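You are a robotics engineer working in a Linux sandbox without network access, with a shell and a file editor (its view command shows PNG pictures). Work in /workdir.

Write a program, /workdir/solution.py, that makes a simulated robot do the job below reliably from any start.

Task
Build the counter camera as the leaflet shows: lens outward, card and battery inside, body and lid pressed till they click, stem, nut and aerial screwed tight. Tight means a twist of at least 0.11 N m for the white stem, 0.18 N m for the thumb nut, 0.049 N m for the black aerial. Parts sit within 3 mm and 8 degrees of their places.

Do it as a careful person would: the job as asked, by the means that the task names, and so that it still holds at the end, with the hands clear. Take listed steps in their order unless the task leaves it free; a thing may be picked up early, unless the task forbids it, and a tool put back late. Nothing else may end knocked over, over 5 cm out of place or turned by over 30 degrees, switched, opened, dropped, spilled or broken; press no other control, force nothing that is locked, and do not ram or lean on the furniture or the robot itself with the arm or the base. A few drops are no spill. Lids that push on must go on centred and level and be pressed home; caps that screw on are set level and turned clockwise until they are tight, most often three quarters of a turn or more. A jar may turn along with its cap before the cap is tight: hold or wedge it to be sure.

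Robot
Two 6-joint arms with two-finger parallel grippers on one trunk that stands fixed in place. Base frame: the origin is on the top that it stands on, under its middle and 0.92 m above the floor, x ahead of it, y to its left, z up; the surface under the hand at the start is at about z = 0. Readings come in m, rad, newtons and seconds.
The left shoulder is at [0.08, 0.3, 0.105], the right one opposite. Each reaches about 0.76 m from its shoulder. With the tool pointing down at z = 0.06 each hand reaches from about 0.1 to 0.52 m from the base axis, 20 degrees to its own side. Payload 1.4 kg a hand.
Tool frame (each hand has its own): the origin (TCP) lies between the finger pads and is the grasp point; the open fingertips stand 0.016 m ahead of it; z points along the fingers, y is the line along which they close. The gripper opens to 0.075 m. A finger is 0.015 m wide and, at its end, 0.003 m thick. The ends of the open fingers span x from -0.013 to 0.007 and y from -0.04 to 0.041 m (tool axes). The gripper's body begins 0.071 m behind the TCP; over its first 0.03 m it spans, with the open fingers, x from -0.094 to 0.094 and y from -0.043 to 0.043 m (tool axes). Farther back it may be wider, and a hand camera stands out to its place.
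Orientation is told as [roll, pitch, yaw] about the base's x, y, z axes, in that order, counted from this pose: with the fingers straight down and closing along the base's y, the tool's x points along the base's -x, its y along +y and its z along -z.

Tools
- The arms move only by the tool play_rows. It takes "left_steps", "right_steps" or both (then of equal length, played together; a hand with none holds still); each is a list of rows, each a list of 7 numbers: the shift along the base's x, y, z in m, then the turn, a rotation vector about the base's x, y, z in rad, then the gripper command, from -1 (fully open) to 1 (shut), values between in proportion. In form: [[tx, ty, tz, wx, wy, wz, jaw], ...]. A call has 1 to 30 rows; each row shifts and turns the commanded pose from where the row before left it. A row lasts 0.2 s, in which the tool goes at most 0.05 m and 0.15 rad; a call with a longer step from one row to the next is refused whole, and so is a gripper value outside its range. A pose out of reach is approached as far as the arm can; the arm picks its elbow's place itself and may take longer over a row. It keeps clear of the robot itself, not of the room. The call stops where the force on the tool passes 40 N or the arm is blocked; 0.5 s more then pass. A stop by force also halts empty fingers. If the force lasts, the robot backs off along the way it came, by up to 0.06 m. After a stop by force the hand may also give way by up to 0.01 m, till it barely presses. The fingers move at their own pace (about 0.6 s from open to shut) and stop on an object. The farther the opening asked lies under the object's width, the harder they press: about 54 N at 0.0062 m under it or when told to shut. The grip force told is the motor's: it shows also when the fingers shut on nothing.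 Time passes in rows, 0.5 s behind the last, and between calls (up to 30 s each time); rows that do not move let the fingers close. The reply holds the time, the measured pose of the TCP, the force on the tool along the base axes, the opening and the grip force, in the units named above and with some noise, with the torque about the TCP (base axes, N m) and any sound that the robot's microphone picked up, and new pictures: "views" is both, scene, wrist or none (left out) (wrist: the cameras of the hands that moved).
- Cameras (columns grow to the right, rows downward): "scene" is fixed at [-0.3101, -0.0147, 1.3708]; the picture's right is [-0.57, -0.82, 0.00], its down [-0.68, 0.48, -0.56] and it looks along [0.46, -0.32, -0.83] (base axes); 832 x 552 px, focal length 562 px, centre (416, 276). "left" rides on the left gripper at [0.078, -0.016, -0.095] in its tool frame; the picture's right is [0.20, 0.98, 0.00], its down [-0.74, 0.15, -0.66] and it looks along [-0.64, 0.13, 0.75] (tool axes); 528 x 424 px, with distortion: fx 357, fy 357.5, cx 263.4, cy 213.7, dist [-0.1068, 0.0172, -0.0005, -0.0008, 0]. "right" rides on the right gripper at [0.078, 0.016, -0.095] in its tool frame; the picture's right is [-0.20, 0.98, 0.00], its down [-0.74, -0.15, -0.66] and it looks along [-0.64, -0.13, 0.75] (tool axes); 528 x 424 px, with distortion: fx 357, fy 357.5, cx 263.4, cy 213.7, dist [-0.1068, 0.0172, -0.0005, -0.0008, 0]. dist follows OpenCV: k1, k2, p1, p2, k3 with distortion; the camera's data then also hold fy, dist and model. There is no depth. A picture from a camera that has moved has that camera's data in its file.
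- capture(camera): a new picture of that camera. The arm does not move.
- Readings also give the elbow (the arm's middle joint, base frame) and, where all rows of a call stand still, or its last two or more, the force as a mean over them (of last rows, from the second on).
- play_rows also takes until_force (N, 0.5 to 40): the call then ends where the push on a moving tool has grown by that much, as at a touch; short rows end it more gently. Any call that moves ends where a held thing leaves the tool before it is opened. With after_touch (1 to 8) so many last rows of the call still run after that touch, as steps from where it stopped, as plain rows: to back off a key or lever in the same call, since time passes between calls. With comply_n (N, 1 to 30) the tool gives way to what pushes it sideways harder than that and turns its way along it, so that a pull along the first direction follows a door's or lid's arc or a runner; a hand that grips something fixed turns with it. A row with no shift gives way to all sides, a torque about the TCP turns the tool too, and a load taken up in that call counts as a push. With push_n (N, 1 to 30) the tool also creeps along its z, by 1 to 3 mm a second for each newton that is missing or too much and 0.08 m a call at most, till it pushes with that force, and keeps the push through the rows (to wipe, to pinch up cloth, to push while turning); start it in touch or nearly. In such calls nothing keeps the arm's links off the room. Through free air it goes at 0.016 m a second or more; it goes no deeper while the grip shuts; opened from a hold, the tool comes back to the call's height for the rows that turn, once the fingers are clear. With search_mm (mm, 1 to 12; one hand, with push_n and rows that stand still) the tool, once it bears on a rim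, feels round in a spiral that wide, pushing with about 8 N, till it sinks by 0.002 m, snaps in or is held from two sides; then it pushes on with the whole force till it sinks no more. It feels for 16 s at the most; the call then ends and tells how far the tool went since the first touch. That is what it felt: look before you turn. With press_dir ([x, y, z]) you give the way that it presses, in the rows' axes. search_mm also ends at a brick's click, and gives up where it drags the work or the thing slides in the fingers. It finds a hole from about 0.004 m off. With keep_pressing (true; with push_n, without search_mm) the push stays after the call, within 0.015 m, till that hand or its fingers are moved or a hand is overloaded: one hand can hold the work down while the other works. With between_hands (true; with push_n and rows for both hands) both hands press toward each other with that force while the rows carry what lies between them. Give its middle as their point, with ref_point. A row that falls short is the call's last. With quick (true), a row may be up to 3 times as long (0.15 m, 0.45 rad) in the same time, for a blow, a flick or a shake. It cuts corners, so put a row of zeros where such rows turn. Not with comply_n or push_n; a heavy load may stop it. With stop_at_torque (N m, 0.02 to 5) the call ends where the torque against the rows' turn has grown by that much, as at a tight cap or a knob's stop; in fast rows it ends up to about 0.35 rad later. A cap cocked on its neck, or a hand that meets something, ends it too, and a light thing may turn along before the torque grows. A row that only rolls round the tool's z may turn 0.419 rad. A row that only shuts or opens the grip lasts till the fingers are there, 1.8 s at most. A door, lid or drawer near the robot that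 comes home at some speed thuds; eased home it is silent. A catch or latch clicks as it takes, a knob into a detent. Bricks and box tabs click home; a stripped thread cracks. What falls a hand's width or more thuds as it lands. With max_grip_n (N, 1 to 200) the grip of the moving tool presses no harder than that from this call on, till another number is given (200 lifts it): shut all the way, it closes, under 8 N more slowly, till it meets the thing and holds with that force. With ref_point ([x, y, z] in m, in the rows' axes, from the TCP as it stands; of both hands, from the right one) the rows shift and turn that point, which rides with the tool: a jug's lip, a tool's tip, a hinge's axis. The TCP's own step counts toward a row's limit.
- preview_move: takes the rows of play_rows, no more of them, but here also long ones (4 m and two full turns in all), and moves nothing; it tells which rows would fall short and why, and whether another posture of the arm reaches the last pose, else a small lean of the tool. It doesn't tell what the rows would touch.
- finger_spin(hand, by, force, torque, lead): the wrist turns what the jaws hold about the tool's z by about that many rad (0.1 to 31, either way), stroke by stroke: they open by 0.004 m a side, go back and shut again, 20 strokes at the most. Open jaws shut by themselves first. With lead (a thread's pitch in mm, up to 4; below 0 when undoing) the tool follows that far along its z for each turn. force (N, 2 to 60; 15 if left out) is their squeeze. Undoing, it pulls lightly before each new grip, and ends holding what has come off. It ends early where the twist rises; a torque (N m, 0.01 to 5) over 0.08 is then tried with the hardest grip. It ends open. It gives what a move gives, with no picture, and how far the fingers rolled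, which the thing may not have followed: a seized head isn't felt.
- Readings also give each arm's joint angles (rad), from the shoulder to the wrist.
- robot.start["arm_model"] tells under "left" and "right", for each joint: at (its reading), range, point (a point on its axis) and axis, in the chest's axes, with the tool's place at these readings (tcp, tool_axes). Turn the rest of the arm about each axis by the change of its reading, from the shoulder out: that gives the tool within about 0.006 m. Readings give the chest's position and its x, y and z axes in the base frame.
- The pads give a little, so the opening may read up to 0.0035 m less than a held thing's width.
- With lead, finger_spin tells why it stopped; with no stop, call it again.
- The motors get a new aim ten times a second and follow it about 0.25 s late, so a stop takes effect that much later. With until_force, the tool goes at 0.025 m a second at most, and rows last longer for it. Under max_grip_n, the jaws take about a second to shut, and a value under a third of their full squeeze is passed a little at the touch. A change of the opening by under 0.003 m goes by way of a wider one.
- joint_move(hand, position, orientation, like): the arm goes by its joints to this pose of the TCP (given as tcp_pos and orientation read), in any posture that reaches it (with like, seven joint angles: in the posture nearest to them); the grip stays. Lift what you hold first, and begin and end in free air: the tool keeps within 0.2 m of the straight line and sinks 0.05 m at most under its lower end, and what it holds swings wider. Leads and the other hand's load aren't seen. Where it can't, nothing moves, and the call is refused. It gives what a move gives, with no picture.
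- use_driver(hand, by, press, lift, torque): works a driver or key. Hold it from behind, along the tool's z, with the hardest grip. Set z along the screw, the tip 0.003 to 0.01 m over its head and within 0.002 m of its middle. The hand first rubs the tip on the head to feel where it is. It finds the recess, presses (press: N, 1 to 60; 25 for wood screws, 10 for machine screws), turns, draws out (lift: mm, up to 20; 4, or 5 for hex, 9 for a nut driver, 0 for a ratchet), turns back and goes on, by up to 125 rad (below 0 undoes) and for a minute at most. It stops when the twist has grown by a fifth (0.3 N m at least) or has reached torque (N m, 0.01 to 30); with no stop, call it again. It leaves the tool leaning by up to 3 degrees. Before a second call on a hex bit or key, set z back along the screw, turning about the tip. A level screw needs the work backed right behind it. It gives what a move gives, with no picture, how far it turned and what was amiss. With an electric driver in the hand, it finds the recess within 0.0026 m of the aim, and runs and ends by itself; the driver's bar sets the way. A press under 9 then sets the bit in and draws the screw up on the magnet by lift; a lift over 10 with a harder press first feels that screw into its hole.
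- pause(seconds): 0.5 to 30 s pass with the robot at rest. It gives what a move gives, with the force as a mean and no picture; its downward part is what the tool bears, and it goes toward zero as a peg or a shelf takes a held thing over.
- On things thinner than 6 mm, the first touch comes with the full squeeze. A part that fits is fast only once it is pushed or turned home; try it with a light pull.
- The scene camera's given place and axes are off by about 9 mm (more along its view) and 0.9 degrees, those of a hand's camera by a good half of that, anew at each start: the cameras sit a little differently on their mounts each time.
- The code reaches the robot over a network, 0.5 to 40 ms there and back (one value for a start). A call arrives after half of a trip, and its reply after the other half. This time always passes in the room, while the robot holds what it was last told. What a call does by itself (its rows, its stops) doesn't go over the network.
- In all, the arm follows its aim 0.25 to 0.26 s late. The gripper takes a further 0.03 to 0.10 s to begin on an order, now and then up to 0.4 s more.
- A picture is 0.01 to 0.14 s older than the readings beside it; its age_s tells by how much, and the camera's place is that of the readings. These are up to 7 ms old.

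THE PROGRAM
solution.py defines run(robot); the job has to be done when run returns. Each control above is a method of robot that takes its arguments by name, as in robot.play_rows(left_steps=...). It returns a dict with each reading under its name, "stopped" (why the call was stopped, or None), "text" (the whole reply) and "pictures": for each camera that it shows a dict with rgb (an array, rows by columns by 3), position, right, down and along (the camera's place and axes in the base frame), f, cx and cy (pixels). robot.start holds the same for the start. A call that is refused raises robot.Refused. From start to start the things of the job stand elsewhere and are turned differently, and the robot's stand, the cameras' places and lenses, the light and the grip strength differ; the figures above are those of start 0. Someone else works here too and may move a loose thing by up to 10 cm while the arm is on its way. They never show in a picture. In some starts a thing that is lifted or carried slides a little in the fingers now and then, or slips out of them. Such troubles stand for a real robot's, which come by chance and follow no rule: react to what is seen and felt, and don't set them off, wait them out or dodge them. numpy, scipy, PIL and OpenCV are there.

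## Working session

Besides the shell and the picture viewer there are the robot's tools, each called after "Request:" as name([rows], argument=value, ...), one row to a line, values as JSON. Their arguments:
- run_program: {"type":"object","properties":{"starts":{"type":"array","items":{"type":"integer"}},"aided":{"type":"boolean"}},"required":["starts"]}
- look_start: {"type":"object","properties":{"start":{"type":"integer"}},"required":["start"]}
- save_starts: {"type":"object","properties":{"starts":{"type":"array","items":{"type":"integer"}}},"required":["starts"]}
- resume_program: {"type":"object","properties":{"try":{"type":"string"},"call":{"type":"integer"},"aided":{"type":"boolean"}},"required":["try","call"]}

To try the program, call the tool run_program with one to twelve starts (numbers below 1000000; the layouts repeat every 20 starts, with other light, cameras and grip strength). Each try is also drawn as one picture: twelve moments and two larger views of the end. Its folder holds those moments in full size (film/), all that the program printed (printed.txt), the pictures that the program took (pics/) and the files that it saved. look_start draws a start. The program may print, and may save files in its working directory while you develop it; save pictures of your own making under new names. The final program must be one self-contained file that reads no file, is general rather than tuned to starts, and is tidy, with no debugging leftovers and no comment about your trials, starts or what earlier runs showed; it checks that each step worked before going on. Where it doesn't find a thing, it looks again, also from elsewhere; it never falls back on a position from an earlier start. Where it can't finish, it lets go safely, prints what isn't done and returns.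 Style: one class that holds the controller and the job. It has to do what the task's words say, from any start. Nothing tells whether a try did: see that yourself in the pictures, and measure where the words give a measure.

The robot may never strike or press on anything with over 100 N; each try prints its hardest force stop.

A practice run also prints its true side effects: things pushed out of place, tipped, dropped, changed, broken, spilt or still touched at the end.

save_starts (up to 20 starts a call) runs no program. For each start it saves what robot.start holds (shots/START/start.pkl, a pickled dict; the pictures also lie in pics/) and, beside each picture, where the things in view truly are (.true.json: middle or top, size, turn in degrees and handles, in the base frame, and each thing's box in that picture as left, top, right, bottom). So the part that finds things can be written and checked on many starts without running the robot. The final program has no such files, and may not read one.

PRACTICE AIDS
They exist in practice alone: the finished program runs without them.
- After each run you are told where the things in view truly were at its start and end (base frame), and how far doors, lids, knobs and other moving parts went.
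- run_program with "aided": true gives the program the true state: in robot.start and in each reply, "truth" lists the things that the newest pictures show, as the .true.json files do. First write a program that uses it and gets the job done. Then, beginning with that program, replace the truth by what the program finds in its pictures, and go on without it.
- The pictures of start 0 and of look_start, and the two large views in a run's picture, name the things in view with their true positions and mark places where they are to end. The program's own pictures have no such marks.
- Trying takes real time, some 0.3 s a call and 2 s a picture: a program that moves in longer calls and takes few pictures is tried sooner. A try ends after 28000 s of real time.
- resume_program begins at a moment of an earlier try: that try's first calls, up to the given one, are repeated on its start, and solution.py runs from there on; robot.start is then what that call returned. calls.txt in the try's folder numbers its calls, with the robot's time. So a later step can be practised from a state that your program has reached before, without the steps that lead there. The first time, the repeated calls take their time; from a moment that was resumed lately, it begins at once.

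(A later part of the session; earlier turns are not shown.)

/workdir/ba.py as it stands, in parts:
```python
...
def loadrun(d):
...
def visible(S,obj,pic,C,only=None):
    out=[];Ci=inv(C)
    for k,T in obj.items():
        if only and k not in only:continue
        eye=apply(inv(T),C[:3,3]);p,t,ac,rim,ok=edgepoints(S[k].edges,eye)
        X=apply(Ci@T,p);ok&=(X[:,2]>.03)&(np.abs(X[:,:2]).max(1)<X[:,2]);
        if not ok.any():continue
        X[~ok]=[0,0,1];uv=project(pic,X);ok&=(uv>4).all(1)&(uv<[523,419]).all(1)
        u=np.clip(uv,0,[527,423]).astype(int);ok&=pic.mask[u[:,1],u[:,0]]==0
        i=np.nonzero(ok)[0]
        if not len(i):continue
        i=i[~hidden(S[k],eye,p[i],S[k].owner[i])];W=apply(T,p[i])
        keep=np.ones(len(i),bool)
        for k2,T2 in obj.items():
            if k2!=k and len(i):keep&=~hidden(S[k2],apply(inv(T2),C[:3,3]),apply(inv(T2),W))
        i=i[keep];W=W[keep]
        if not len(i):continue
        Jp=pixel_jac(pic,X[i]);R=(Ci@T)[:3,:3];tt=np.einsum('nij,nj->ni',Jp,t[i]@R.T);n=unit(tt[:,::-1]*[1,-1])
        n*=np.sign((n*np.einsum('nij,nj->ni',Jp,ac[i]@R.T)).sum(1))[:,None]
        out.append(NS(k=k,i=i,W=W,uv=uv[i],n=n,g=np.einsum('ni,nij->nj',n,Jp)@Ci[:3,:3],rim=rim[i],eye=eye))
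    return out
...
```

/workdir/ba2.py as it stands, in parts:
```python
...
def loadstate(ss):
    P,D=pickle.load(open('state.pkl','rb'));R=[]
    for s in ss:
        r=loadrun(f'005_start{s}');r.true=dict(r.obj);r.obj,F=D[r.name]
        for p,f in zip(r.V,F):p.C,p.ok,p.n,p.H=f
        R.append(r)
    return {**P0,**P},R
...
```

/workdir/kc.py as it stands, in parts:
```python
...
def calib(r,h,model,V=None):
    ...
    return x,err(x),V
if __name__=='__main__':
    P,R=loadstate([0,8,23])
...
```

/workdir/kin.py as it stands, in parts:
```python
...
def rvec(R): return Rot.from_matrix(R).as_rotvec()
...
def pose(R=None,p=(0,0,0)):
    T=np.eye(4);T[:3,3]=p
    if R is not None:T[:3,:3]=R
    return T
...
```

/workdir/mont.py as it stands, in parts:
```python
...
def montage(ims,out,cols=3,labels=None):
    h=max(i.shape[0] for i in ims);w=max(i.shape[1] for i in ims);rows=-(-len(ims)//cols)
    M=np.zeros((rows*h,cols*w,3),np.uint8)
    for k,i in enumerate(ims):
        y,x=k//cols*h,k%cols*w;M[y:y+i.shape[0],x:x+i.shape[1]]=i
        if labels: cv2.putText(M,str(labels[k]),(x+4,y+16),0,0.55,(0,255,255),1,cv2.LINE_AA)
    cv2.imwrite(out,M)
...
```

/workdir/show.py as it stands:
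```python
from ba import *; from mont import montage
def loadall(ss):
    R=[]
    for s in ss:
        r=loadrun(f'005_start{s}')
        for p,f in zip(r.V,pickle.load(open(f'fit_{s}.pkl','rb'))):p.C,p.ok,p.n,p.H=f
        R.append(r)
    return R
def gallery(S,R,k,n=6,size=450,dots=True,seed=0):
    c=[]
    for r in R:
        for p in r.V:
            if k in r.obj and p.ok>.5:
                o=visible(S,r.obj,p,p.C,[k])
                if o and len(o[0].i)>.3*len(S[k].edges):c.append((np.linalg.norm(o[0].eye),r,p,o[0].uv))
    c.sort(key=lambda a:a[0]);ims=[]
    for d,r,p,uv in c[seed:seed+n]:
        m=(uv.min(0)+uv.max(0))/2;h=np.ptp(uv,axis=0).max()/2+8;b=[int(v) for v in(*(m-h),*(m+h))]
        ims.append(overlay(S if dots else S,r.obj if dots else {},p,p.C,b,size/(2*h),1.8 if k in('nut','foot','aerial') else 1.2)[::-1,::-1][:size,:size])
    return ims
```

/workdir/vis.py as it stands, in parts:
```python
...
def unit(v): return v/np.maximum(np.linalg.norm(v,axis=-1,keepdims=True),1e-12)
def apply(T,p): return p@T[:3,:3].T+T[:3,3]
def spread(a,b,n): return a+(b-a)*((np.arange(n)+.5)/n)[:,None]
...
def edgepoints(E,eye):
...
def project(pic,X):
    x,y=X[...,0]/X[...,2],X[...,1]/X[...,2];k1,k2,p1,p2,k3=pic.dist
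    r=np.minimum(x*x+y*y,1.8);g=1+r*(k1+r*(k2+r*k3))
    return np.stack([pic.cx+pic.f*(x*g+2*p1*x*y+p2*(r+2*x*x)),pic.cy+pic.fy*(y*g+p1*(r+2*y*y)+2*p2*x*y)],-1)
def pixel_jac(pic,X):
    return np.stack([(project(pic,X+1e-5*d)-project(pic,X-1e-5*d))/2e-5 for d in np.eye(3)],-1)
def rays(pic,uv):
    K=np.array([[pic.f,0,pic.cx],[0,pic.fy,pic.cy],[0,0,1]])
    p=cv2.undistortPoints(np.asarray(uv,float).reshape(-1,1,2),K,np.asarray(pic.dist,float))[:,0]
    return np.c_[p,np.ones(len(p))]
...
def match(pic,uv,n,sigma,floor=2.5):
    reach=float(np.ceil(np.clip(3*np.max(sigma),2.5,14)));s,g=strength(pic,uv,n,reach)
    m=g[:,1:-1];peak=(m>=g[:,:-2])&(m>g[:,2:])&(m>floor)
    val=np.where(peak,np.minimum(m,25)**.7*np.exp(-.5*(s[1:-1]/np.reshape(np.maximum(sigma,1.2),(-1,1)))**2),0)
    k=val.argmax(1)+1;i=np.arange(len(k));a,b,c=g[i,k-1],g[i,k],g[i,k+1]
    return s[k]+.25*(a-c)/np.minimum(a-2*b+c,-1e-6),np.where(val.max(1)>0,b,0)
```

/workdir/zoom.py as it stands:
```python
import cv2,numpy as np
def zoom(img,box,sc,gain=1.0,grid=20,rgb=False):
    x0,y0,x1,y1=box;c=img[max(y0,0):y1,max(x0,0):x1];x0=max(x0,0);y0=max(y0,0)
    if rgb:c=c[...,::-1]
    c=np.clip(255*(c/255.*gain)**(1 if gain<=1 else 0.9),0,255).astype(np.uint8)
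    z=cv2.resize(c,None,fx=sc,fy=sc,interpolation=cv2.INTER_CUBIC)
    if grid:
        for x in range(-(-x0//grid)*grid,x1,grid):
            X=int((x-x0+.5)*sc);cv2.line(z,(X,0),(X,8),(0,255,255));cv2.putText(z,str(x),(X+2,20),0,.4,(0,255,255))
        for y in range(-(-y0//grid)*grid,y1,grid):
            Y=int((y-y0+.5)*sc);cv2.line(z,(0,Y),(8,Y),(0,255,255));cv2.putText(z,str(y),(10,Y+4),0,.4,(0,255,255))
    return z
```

View /workdir/v/b.png

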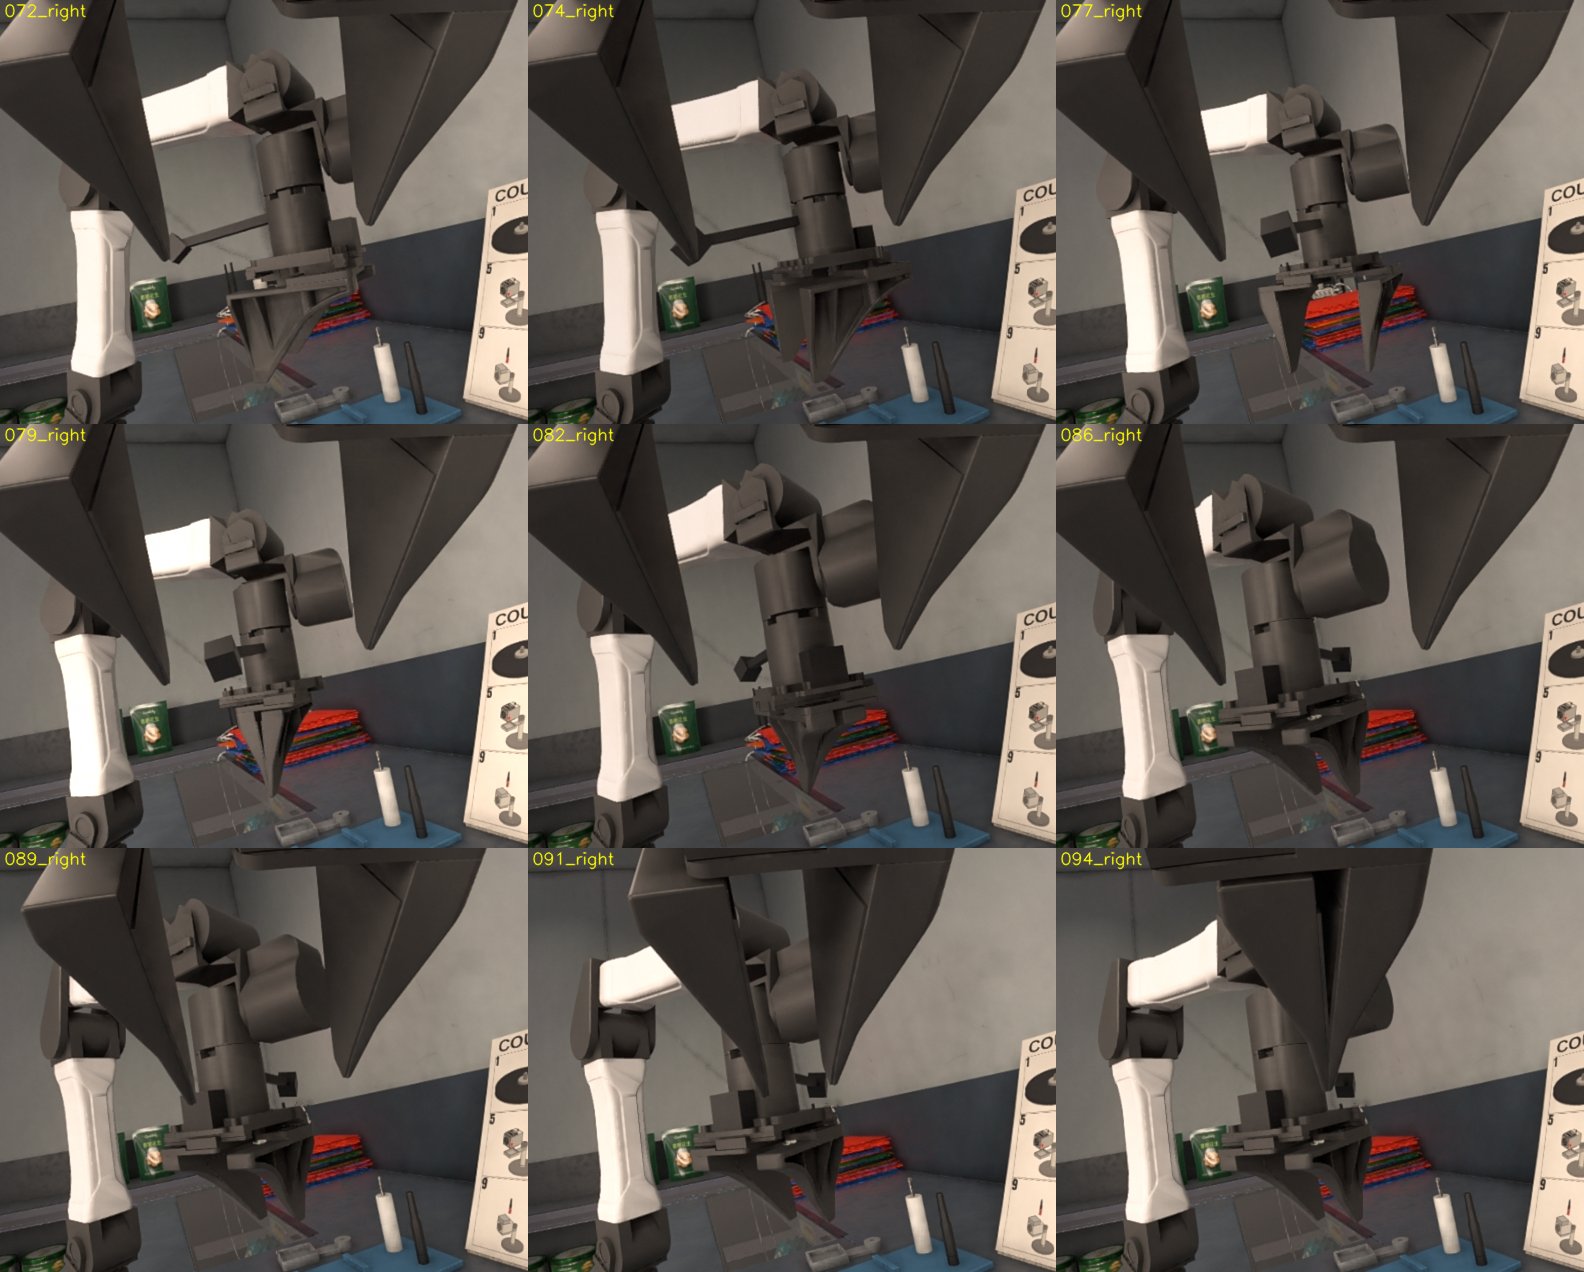

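```bash
cd /workdir; export OMP_NUM_THREADS=1; cat > t1.py <<'E'
from ba2 import *
from zoom import zoom
r=loadrun('005_start8')
for h in('left','right'):
    print(h,[(i,round(p.w*1e3)) for i,p in enumerate(r.V) if p.hand==h and p.w<.07])
ims=[]
for h in('left','right'):
    V=[p for p in r.V if p.hand==h]
    for w in(.075,.025):
        p=min(V,key=lambda p:abs(p.w-w));print(p.w)
        ims.append(zoom(p.rgb,(60,110,500,424),1.8,1.9,40,True))
montage(ims,'v/a.png',2)
E
python t1.py
```

```text
left [(0, 11), (5, 21), (10, 10), (15, 28), (20, 23), (25, 54), (30, 14), (35, 43), (40, 6)]
right [(45, 17), (50, 34), (55, 18), (60, 8), (65, 1), (70, 55), (75, 18), (80, 40), (85, 22)]
0.075
0.0227
0.075
0.022
```

View /workdir/v/a.png

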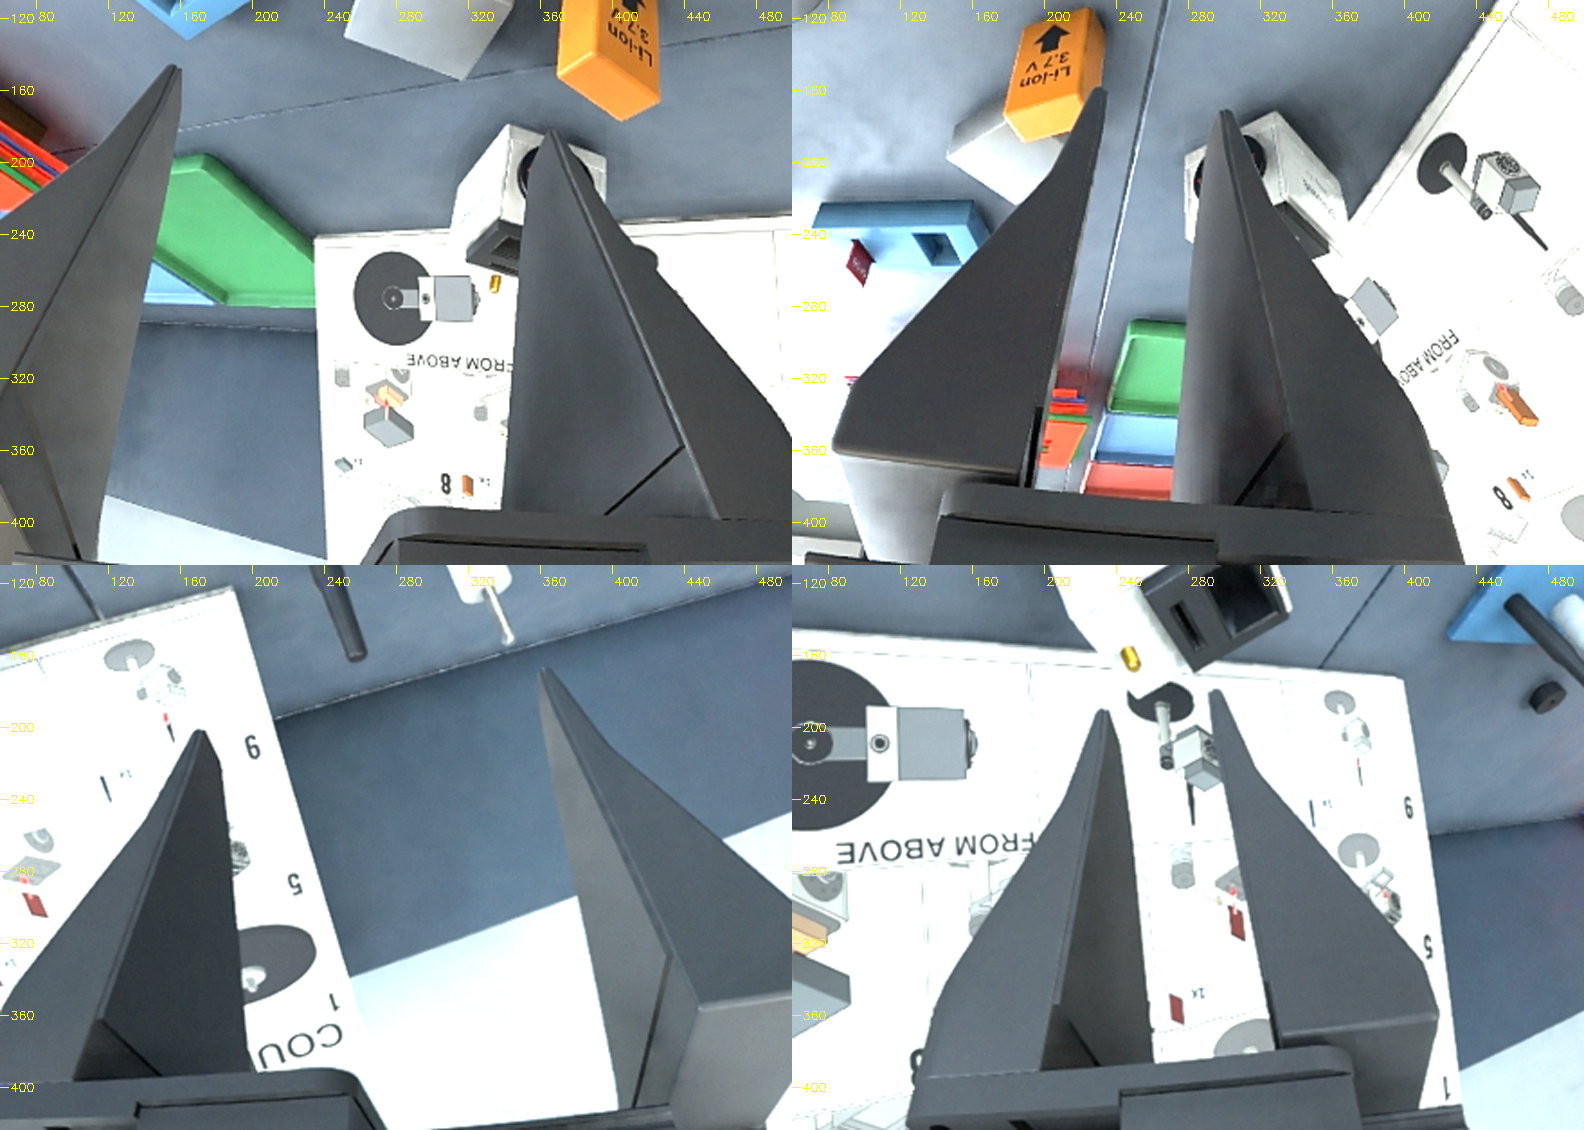

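```bash
cd /workdir; export OMP_NUM_THREADS=1; cat > t1.py <<'E'
from kc import *
P,R=loadstate([8]);r=R[0]
for h in('left','right'):
    a=r.arms[h];Ti=inv(a.T)
    print(h,'j pts in tool',apply(Ti,a.pt).round(4)*1e3,(a.ax@a.T[:3,:3]).round(3)*1000,a.rng.T*1000,sep='\n') if h=='left' else 0
h='left'
x,e,V=calib(r,h,'gsdb');p=V[0];E=inv(p.tool)@p.T@pose(rot(x[3:6]),x[:3]);print(E[:3,3]*1e3,x[:6]*1e3)
def tri(u1,u2,sg):
    A=[];b=[]
    for u,w in((u1,.075),(u2,.0227)):
        d=unit(E[:3,:3]@rays(p,[u])[0]);o=E[:3,3]-[0,sg*w/2,0];M=np.eye(3)-np.outer(d,d);A.append(M);b.append(M@o)
    X,res=np.linalg.lstsq(np.vstack(A),np.concatenate(b))[:2];return X*1e3,np.sqrt(res)*1e3
for n,u1,u2,sg in(('A tip',(156,146.7),(230,159),-1),('A knee',(115.5,193),(203,210),-1),('A near',(70,327),(195.5,337),-1),('B tip',(366.7,182),(301,171.7),1),('B far',(357,204),(293,192),1),('B near',(440,357),(334,350),1),('B knee',(402,233),(326.7,224),1)):
    print(n,*tri(u1,u2,sg))
def onplane(u,w,sg,ax,val):
    d=unit(E[:3,:3]@rays(p,[u])[0]);o=E[:3,3]-[0,sg*w/2,0];return (o+d*(val-o[ax])/d[ax])*1e3
print('B far low',onplane((339,393),.075,1,1,.002),onplane((271.7,388),.0227,1,1,.002),'A far',onplane((114,421),.075,-1,1,-.002),onplane((160.5,171),.075,-1,1,0))
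print('A knee2',onplane((94,328),.0227,-1,2,-.06),onplane((83,357),.0227,-1,2,-.068),'B knee2',onplane((409,332),.0227,1,2,-.045))
E
python t1.py
```

```text
left
j pts in tool
[[ 335.8    3.8   54.6]
 [ 316.9    3.5   13.2]
 [ 207.9    2.  -227.3]
 [ -44.    -0.2 -240.3]
 [ -83.5   -0.3 -166.3]
 [ -44.1   -0.  -131. ]]
[[  -26.     2.  1000.]
 [   -8.  1000.    -3.]
 [   -8.  1000.    -3.]
 [   -8.  1000.    -3.]
 [-1000.    -8.     0.]
 [   -0.     0. -1000.]]
[[-2583.1 -1535.9    34.9 -1535.9    34.9 -2059.5]
 [ 3019.4  2059.5  3054.3  1535.9  3106.7  2059.5]]
[ 76.6 -13.4 -92.4] [  2.6   0.8   3.5   3.8 -10.6  15.2]
A tip [ 7.7 -1.1 15.8] [0.3]
A knee [  6.3  -7.1 -11. ] [1.]
A near [  6.2  -3.6 -53.6] [0.7]
B tip [ 5.3  2.9 18.3] [0.1]
B far [-3.2  1.6 15.7] [0.6]
B near [  8.4   3.6 -54.3] [0.]
B knee [ 5.3  9.1 -9.1] [0.3]
B far low [-51.7   2.  -38.5] [-50.2   2.  -38.8] A far [-57.6  -2.  -52.2] [-3.8  0.  18.1]
A knee2 [ 17.7 -21.1 -60. ] [ 23.2 -19.3 -68. ] B knee2 [  3.4  27.1 -45. ]
```

```bash
cd /workdir; export OMP_NUM_THREADS=1; cat > fing.py <<'E'
from kc import *
import sys
def loftedges(rings,soft,sg):
    # rings rows: z, xfar, xnear, yin_near, yin_far, yout_near
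    R=np.array(rings)/1e3;soft/=1e3;rows=[]
    C=np.array([[[xf,sg*yf,z],[xn,sg*yn,z],[xo,sg*yo,z],[xf,sg*yo*.9,z]] for z,xf,xn,xo,yn,yf,yo in R])
    for a,b,n in zip(C,C[1:],(3,6,6,6,4)):
        mid=(a.mean(0)+b.mean(0))/2
        for k in range(3):
            t=unit(b[k]-a[k]);ns=[]
            for j in(-1,1):
                m=unit(np.cross(t,(a+b)[(k+j)%4]-(a+b)[k]));ns.append(m*np.sign(m@((a[k]+b[k])/2-mid)))
            off=soft*(ns[0]+ns[1])/(1+ns[0]@ns[1])
            rows+=[np.r_[p-off,t,*ns,soft,0] for p in spread(a[k],b[k],n)]
    return np.array(rows),C
Z=[16,8,-10,-26,-42,-52]
F0=dict(soft=.8)
for i,z in enumerate(Z):
    F0.update({f'xf{i}':np.interp(-z,[-16,40],[-3,-50]),f'xn{i}':6,f'xo{i}':6,f'yn{i}':np.interp(-z,[-16,54],[.3,3.4]),f'yf{i}':np.interp(-z,[-16,54],[.3,3.4]),f'yo{i}':np.interp(-z,[-16,10,45,60],[3,8,24,27])})
for k in list(F0):
    if k[:2] in('xo','yo','xn','xf') and int(k[2])>=3:F0[k+'a']=0
F0['z2']=-10;F0['z4']=-42
def fingers(F):
    out=[]
    for sg in(-1,1):
        g=lambda k:F[k]+(F.get(k+'a',0) if sg<0 else 0)
        out.append(loftedges([[F.get(f'z{i}',z)]+[g(k+str(i)) for k in('xf','xn','xo','yn','yf','yo')] for i,z in enumerate(Z)],F['soft'],sg))
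    return out
def view(FE,p,E):
    m=np.diag([1,1 if p.hand=='left' else -1,1,1.]);out=[]
    for sg,(ed,C) in zip((-1,1),FE):
        T=m@pose(None,[0,sg*p.w/2,0]);eye=apply(inv(T),E[:3,3]);q,t,ac,rim,ok=edgepoints(ed,eye);M=inv(E)@T
        X=apply(M,q);uv=project(p,X);Jp=pixel_jac(p,X);n=unit(np.einsum('nij,nj->ni',Jp,t@M[:3,:3].T)[:,::-1]*[1,-1])
        ok&=rim&(uv>4).all(1)&(uv<[523,375]).all(1)
        if p.w<.02:ok&=False
        g=np.einsum('ni,nij->nj',n,Jp);out.append(NS(i=np.nonzero(ok)[0],uv=uv[ok],n=n[ok],g=g[ok],X=X[ok],M=M,eye=eye,q=q[ok]))
    return out
def fstep(F,G,sg,keys):
    FE=fingers(F);dF=[fingers({**F,k:F[k]+.05}) for k in keys];n=len(keys)+6*len(G);H=np.zeros((n,n));b=np.zeros(n);res=[]
    for gi,g in enumerate(G):
        i0=len(keys)+6*gi
        for p in g.V:
            for f,v in enumerate(view(FE,p,g.E)):
                if not len(v.i):continue
                d,st=match(p,v.uv,v.n,sg,4);B=np.zeros((len(d),n));B[:,i0:i0+6]=-np.c_[v.g,np.cross(v.X,v.g)]
                for j,D in enumerate(dF):B[:,j]=(((edgepoints(D[f][0][v.i],v.eye)[0]-v.q)@v.M[:3,:3].T)*v.g).sum(1)/.05
                w=(st>0)/(1+(d/(.6*sg))**2)**2*.1;H+=B.T@(B*w[:,None]);b+=B.T@(w*d);res.append(d[st>0])
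        e=np.r_[apply(inv(g.E),g.E0[:3,3]),rvec(g.E[:3,:3].T@g.E0[:3,:3])];W=1/np.array([.0015]*3+[.012]*3)**2;H[i0:i0+6,i0:i0+6]+=np.diag(W);b[i0:i0+6]+=W*e
    for j,k in enumerate(keys):H[j,j]+=1/2.**2+1/6**2;b[j]+=(F0[k]-F[k])/6**2
    x=np.linalg.solve(H,b)
    for j,k in enumerate(keys):F[k]+=x[j]
    for gi,g in enumerate(G):i0=len(keys)+6*gi;g.E=g.E@pose(rot(x[i0+3:i0+6]),x[i0:i0+3])
    r=np.concatenate(res);print(sg,len(r),np.median(np.abs(r))*1480,np.mean(np.abs(r)<.7)*100,flush=True)
if __name__=='__main__':
    P,R=loadstate([0,8,23]);G=[]
    for r in R:
        for h in('left','right'):
            x,e,V=calib(r,h,'gsdb');V=[p for p in r.V if p.hand==h];E=inv(V[0].tool)@V[0].T@pose(rot(x[3:6]),x[:3])
            G.append(NS(E=E,E0=E,V=[p for i,p in enumerate(V) if i%5==0 or i%9==1],name=r.name+h,nom=inv(V[0].tool)@V[0].T))
    F=dict(F0);keys=[k for k in F]
    for sg in(12,12,8,6,4,4,3,3,2,2,1.5,1.5,1,1):fstep(F,G,sg,keys)
    print({k:round(float(v),1) for k,v in F.items()})
    for g in G:print(g.name,(g.E[:3,3]-g.nom[:3,3])*1e3,rvec(g.E[:3,:3]@g.nom[:3,:3].T)*1e3,(g.E[:3,3]-g.E0[:3,3])*1e3,rvec(g.E[:3,:3]@g.E0[:3,:3].T)*1e3)
    pickle.dump((F,{g.name:g.E for g in G}),open('fing.pkl','wb'))
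    from zoom import zoom
    ims=[]
    for g in G[2:4]:
        for w in(.075,.025):
            p=min(g.V,key=lambda p:abs(p.w-w));z=zoom(p.rgb,(60,110,500,424),1.8,1.9,0,True)
            for v in view(fingers(F),p,g.E):
                for u,w in (v.uv-[60,110]+.5)*1.8:cv2.circle(z,(int(u*8-4),int(w*8-4)),12,(0,255,0),-1,cv2.LINE_AA,3)
            ims.append(z)
    montage(ims,'v/a.png',2)
E
time python fing.py
```

```text
12 5158 4489.294162988663 14.113997673516868
12 5190 1436.4096550270915 40.07707129094412
8 5164 804.0420359373093 58.2300542215337
6 5102 567.277999818325 74.97059976479812
4 5064 477.3807355761528 82.93838862559242
4 5038 441.4591535925865 85.01389440254069
3 4990 426.6792365908623 86.23246492985972
3 4989 420.87263584136963 86.32992583684104
2 4964 408.09575885534286 87.73166800966962
2 4955 404.94548439979553 87.79011099899093
1.5 4948 397.8096067905426 88.07599029911076
1.5 4949 400.85222601890564 87.53283491614468
1 4929 402.63154208660126 87.68512882937716
1 4933 414.5970517396927 85.95175349685789
{'soft': 0.8, 'xf0': -3.6, 'xn0': 7.1, 'xo0': 7.1, 'yn0': 0.1, 'yf0': -0.1, 'yo0': 2.6, 'xf1': -12.2, 'xn1': 6.7, 'xo1': 7.0, 'yn1': -0.2, 'yf1': -0.1, 'yo1': 4.3, 'xf2': -28.9, 'xn2': 6.9, 'xo2': 7.1, 'yn2': 0.6, 'yf2': 0.6, 'yo2': 7.6, 'xf3': -42.6, 'xn3': 6.2, 'xo3': 7.4, 'yn3': 1.7, 'yf3': 1.7, 'yo3': 13.2, 'xf4': -56.7, 'xn4': 6.3, 'xo4': 7.2, 'yn4': 2.8, 'yf4': 2.3, 'yo4': 21.5, 'xf5': -50.0, 'xn5': 6.9, 'xo5': 6.8, 'yn5': 3.2, 'yf5': 3.2, 'yo5': 23.8, 'xf3a': 0.4, 'xn3a': -0.1, 'xo3a': -0.4, 'yo3a': 0.3, 'xf4a': 1.4, 'xn4a': 1.0, 'xo4a': -0.1, 'yo4a': -0.1, 'xf5a': -0.0, 'xn5a': -0.4, 'xo5a': 0.0, 'yo5a': 0.7, 'z2': -11.5, 'z4': -44.9}
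005_start0left [-2.8 -2.5 -1.5] [14.1  4.8 12.4] [ 0.1 -2.7  0.8] [  4.5   0.5 -12.3]
005_start0right [4.5 1.9 1.8] [-9.3 -4.1 -0.3] [ 0.4 -0.9 -0.4] [-3.5 -0.7 -7.8]
005_start8left [-3.4  1.6  1.8] [0.5 2.3 1.7] [-1.1 -1.5 -0.4] [  1.7  -1.8 -16.7]
005_start8right [ 9.2  2.1 -3.9] [ 0.1  5.6 19. ] [ 0.4 -2.7 -1.1] [  3.9   2.  -14.9]
005_start23left [-0.7 -9.3  0.9] [-5.  -8.9  4. ] [-0.3 -1.7  1.7] [ 1.9  2.7 -5.7]
005_start23right [-5.   4.4  2.8] [-7.4 -4.7  0.9] [ 0.7 -0.9  0. ] [  0.5  -0.9 -13.9]
real	1m1.228s
user	0m59.954s
sys	0m1.232s
```

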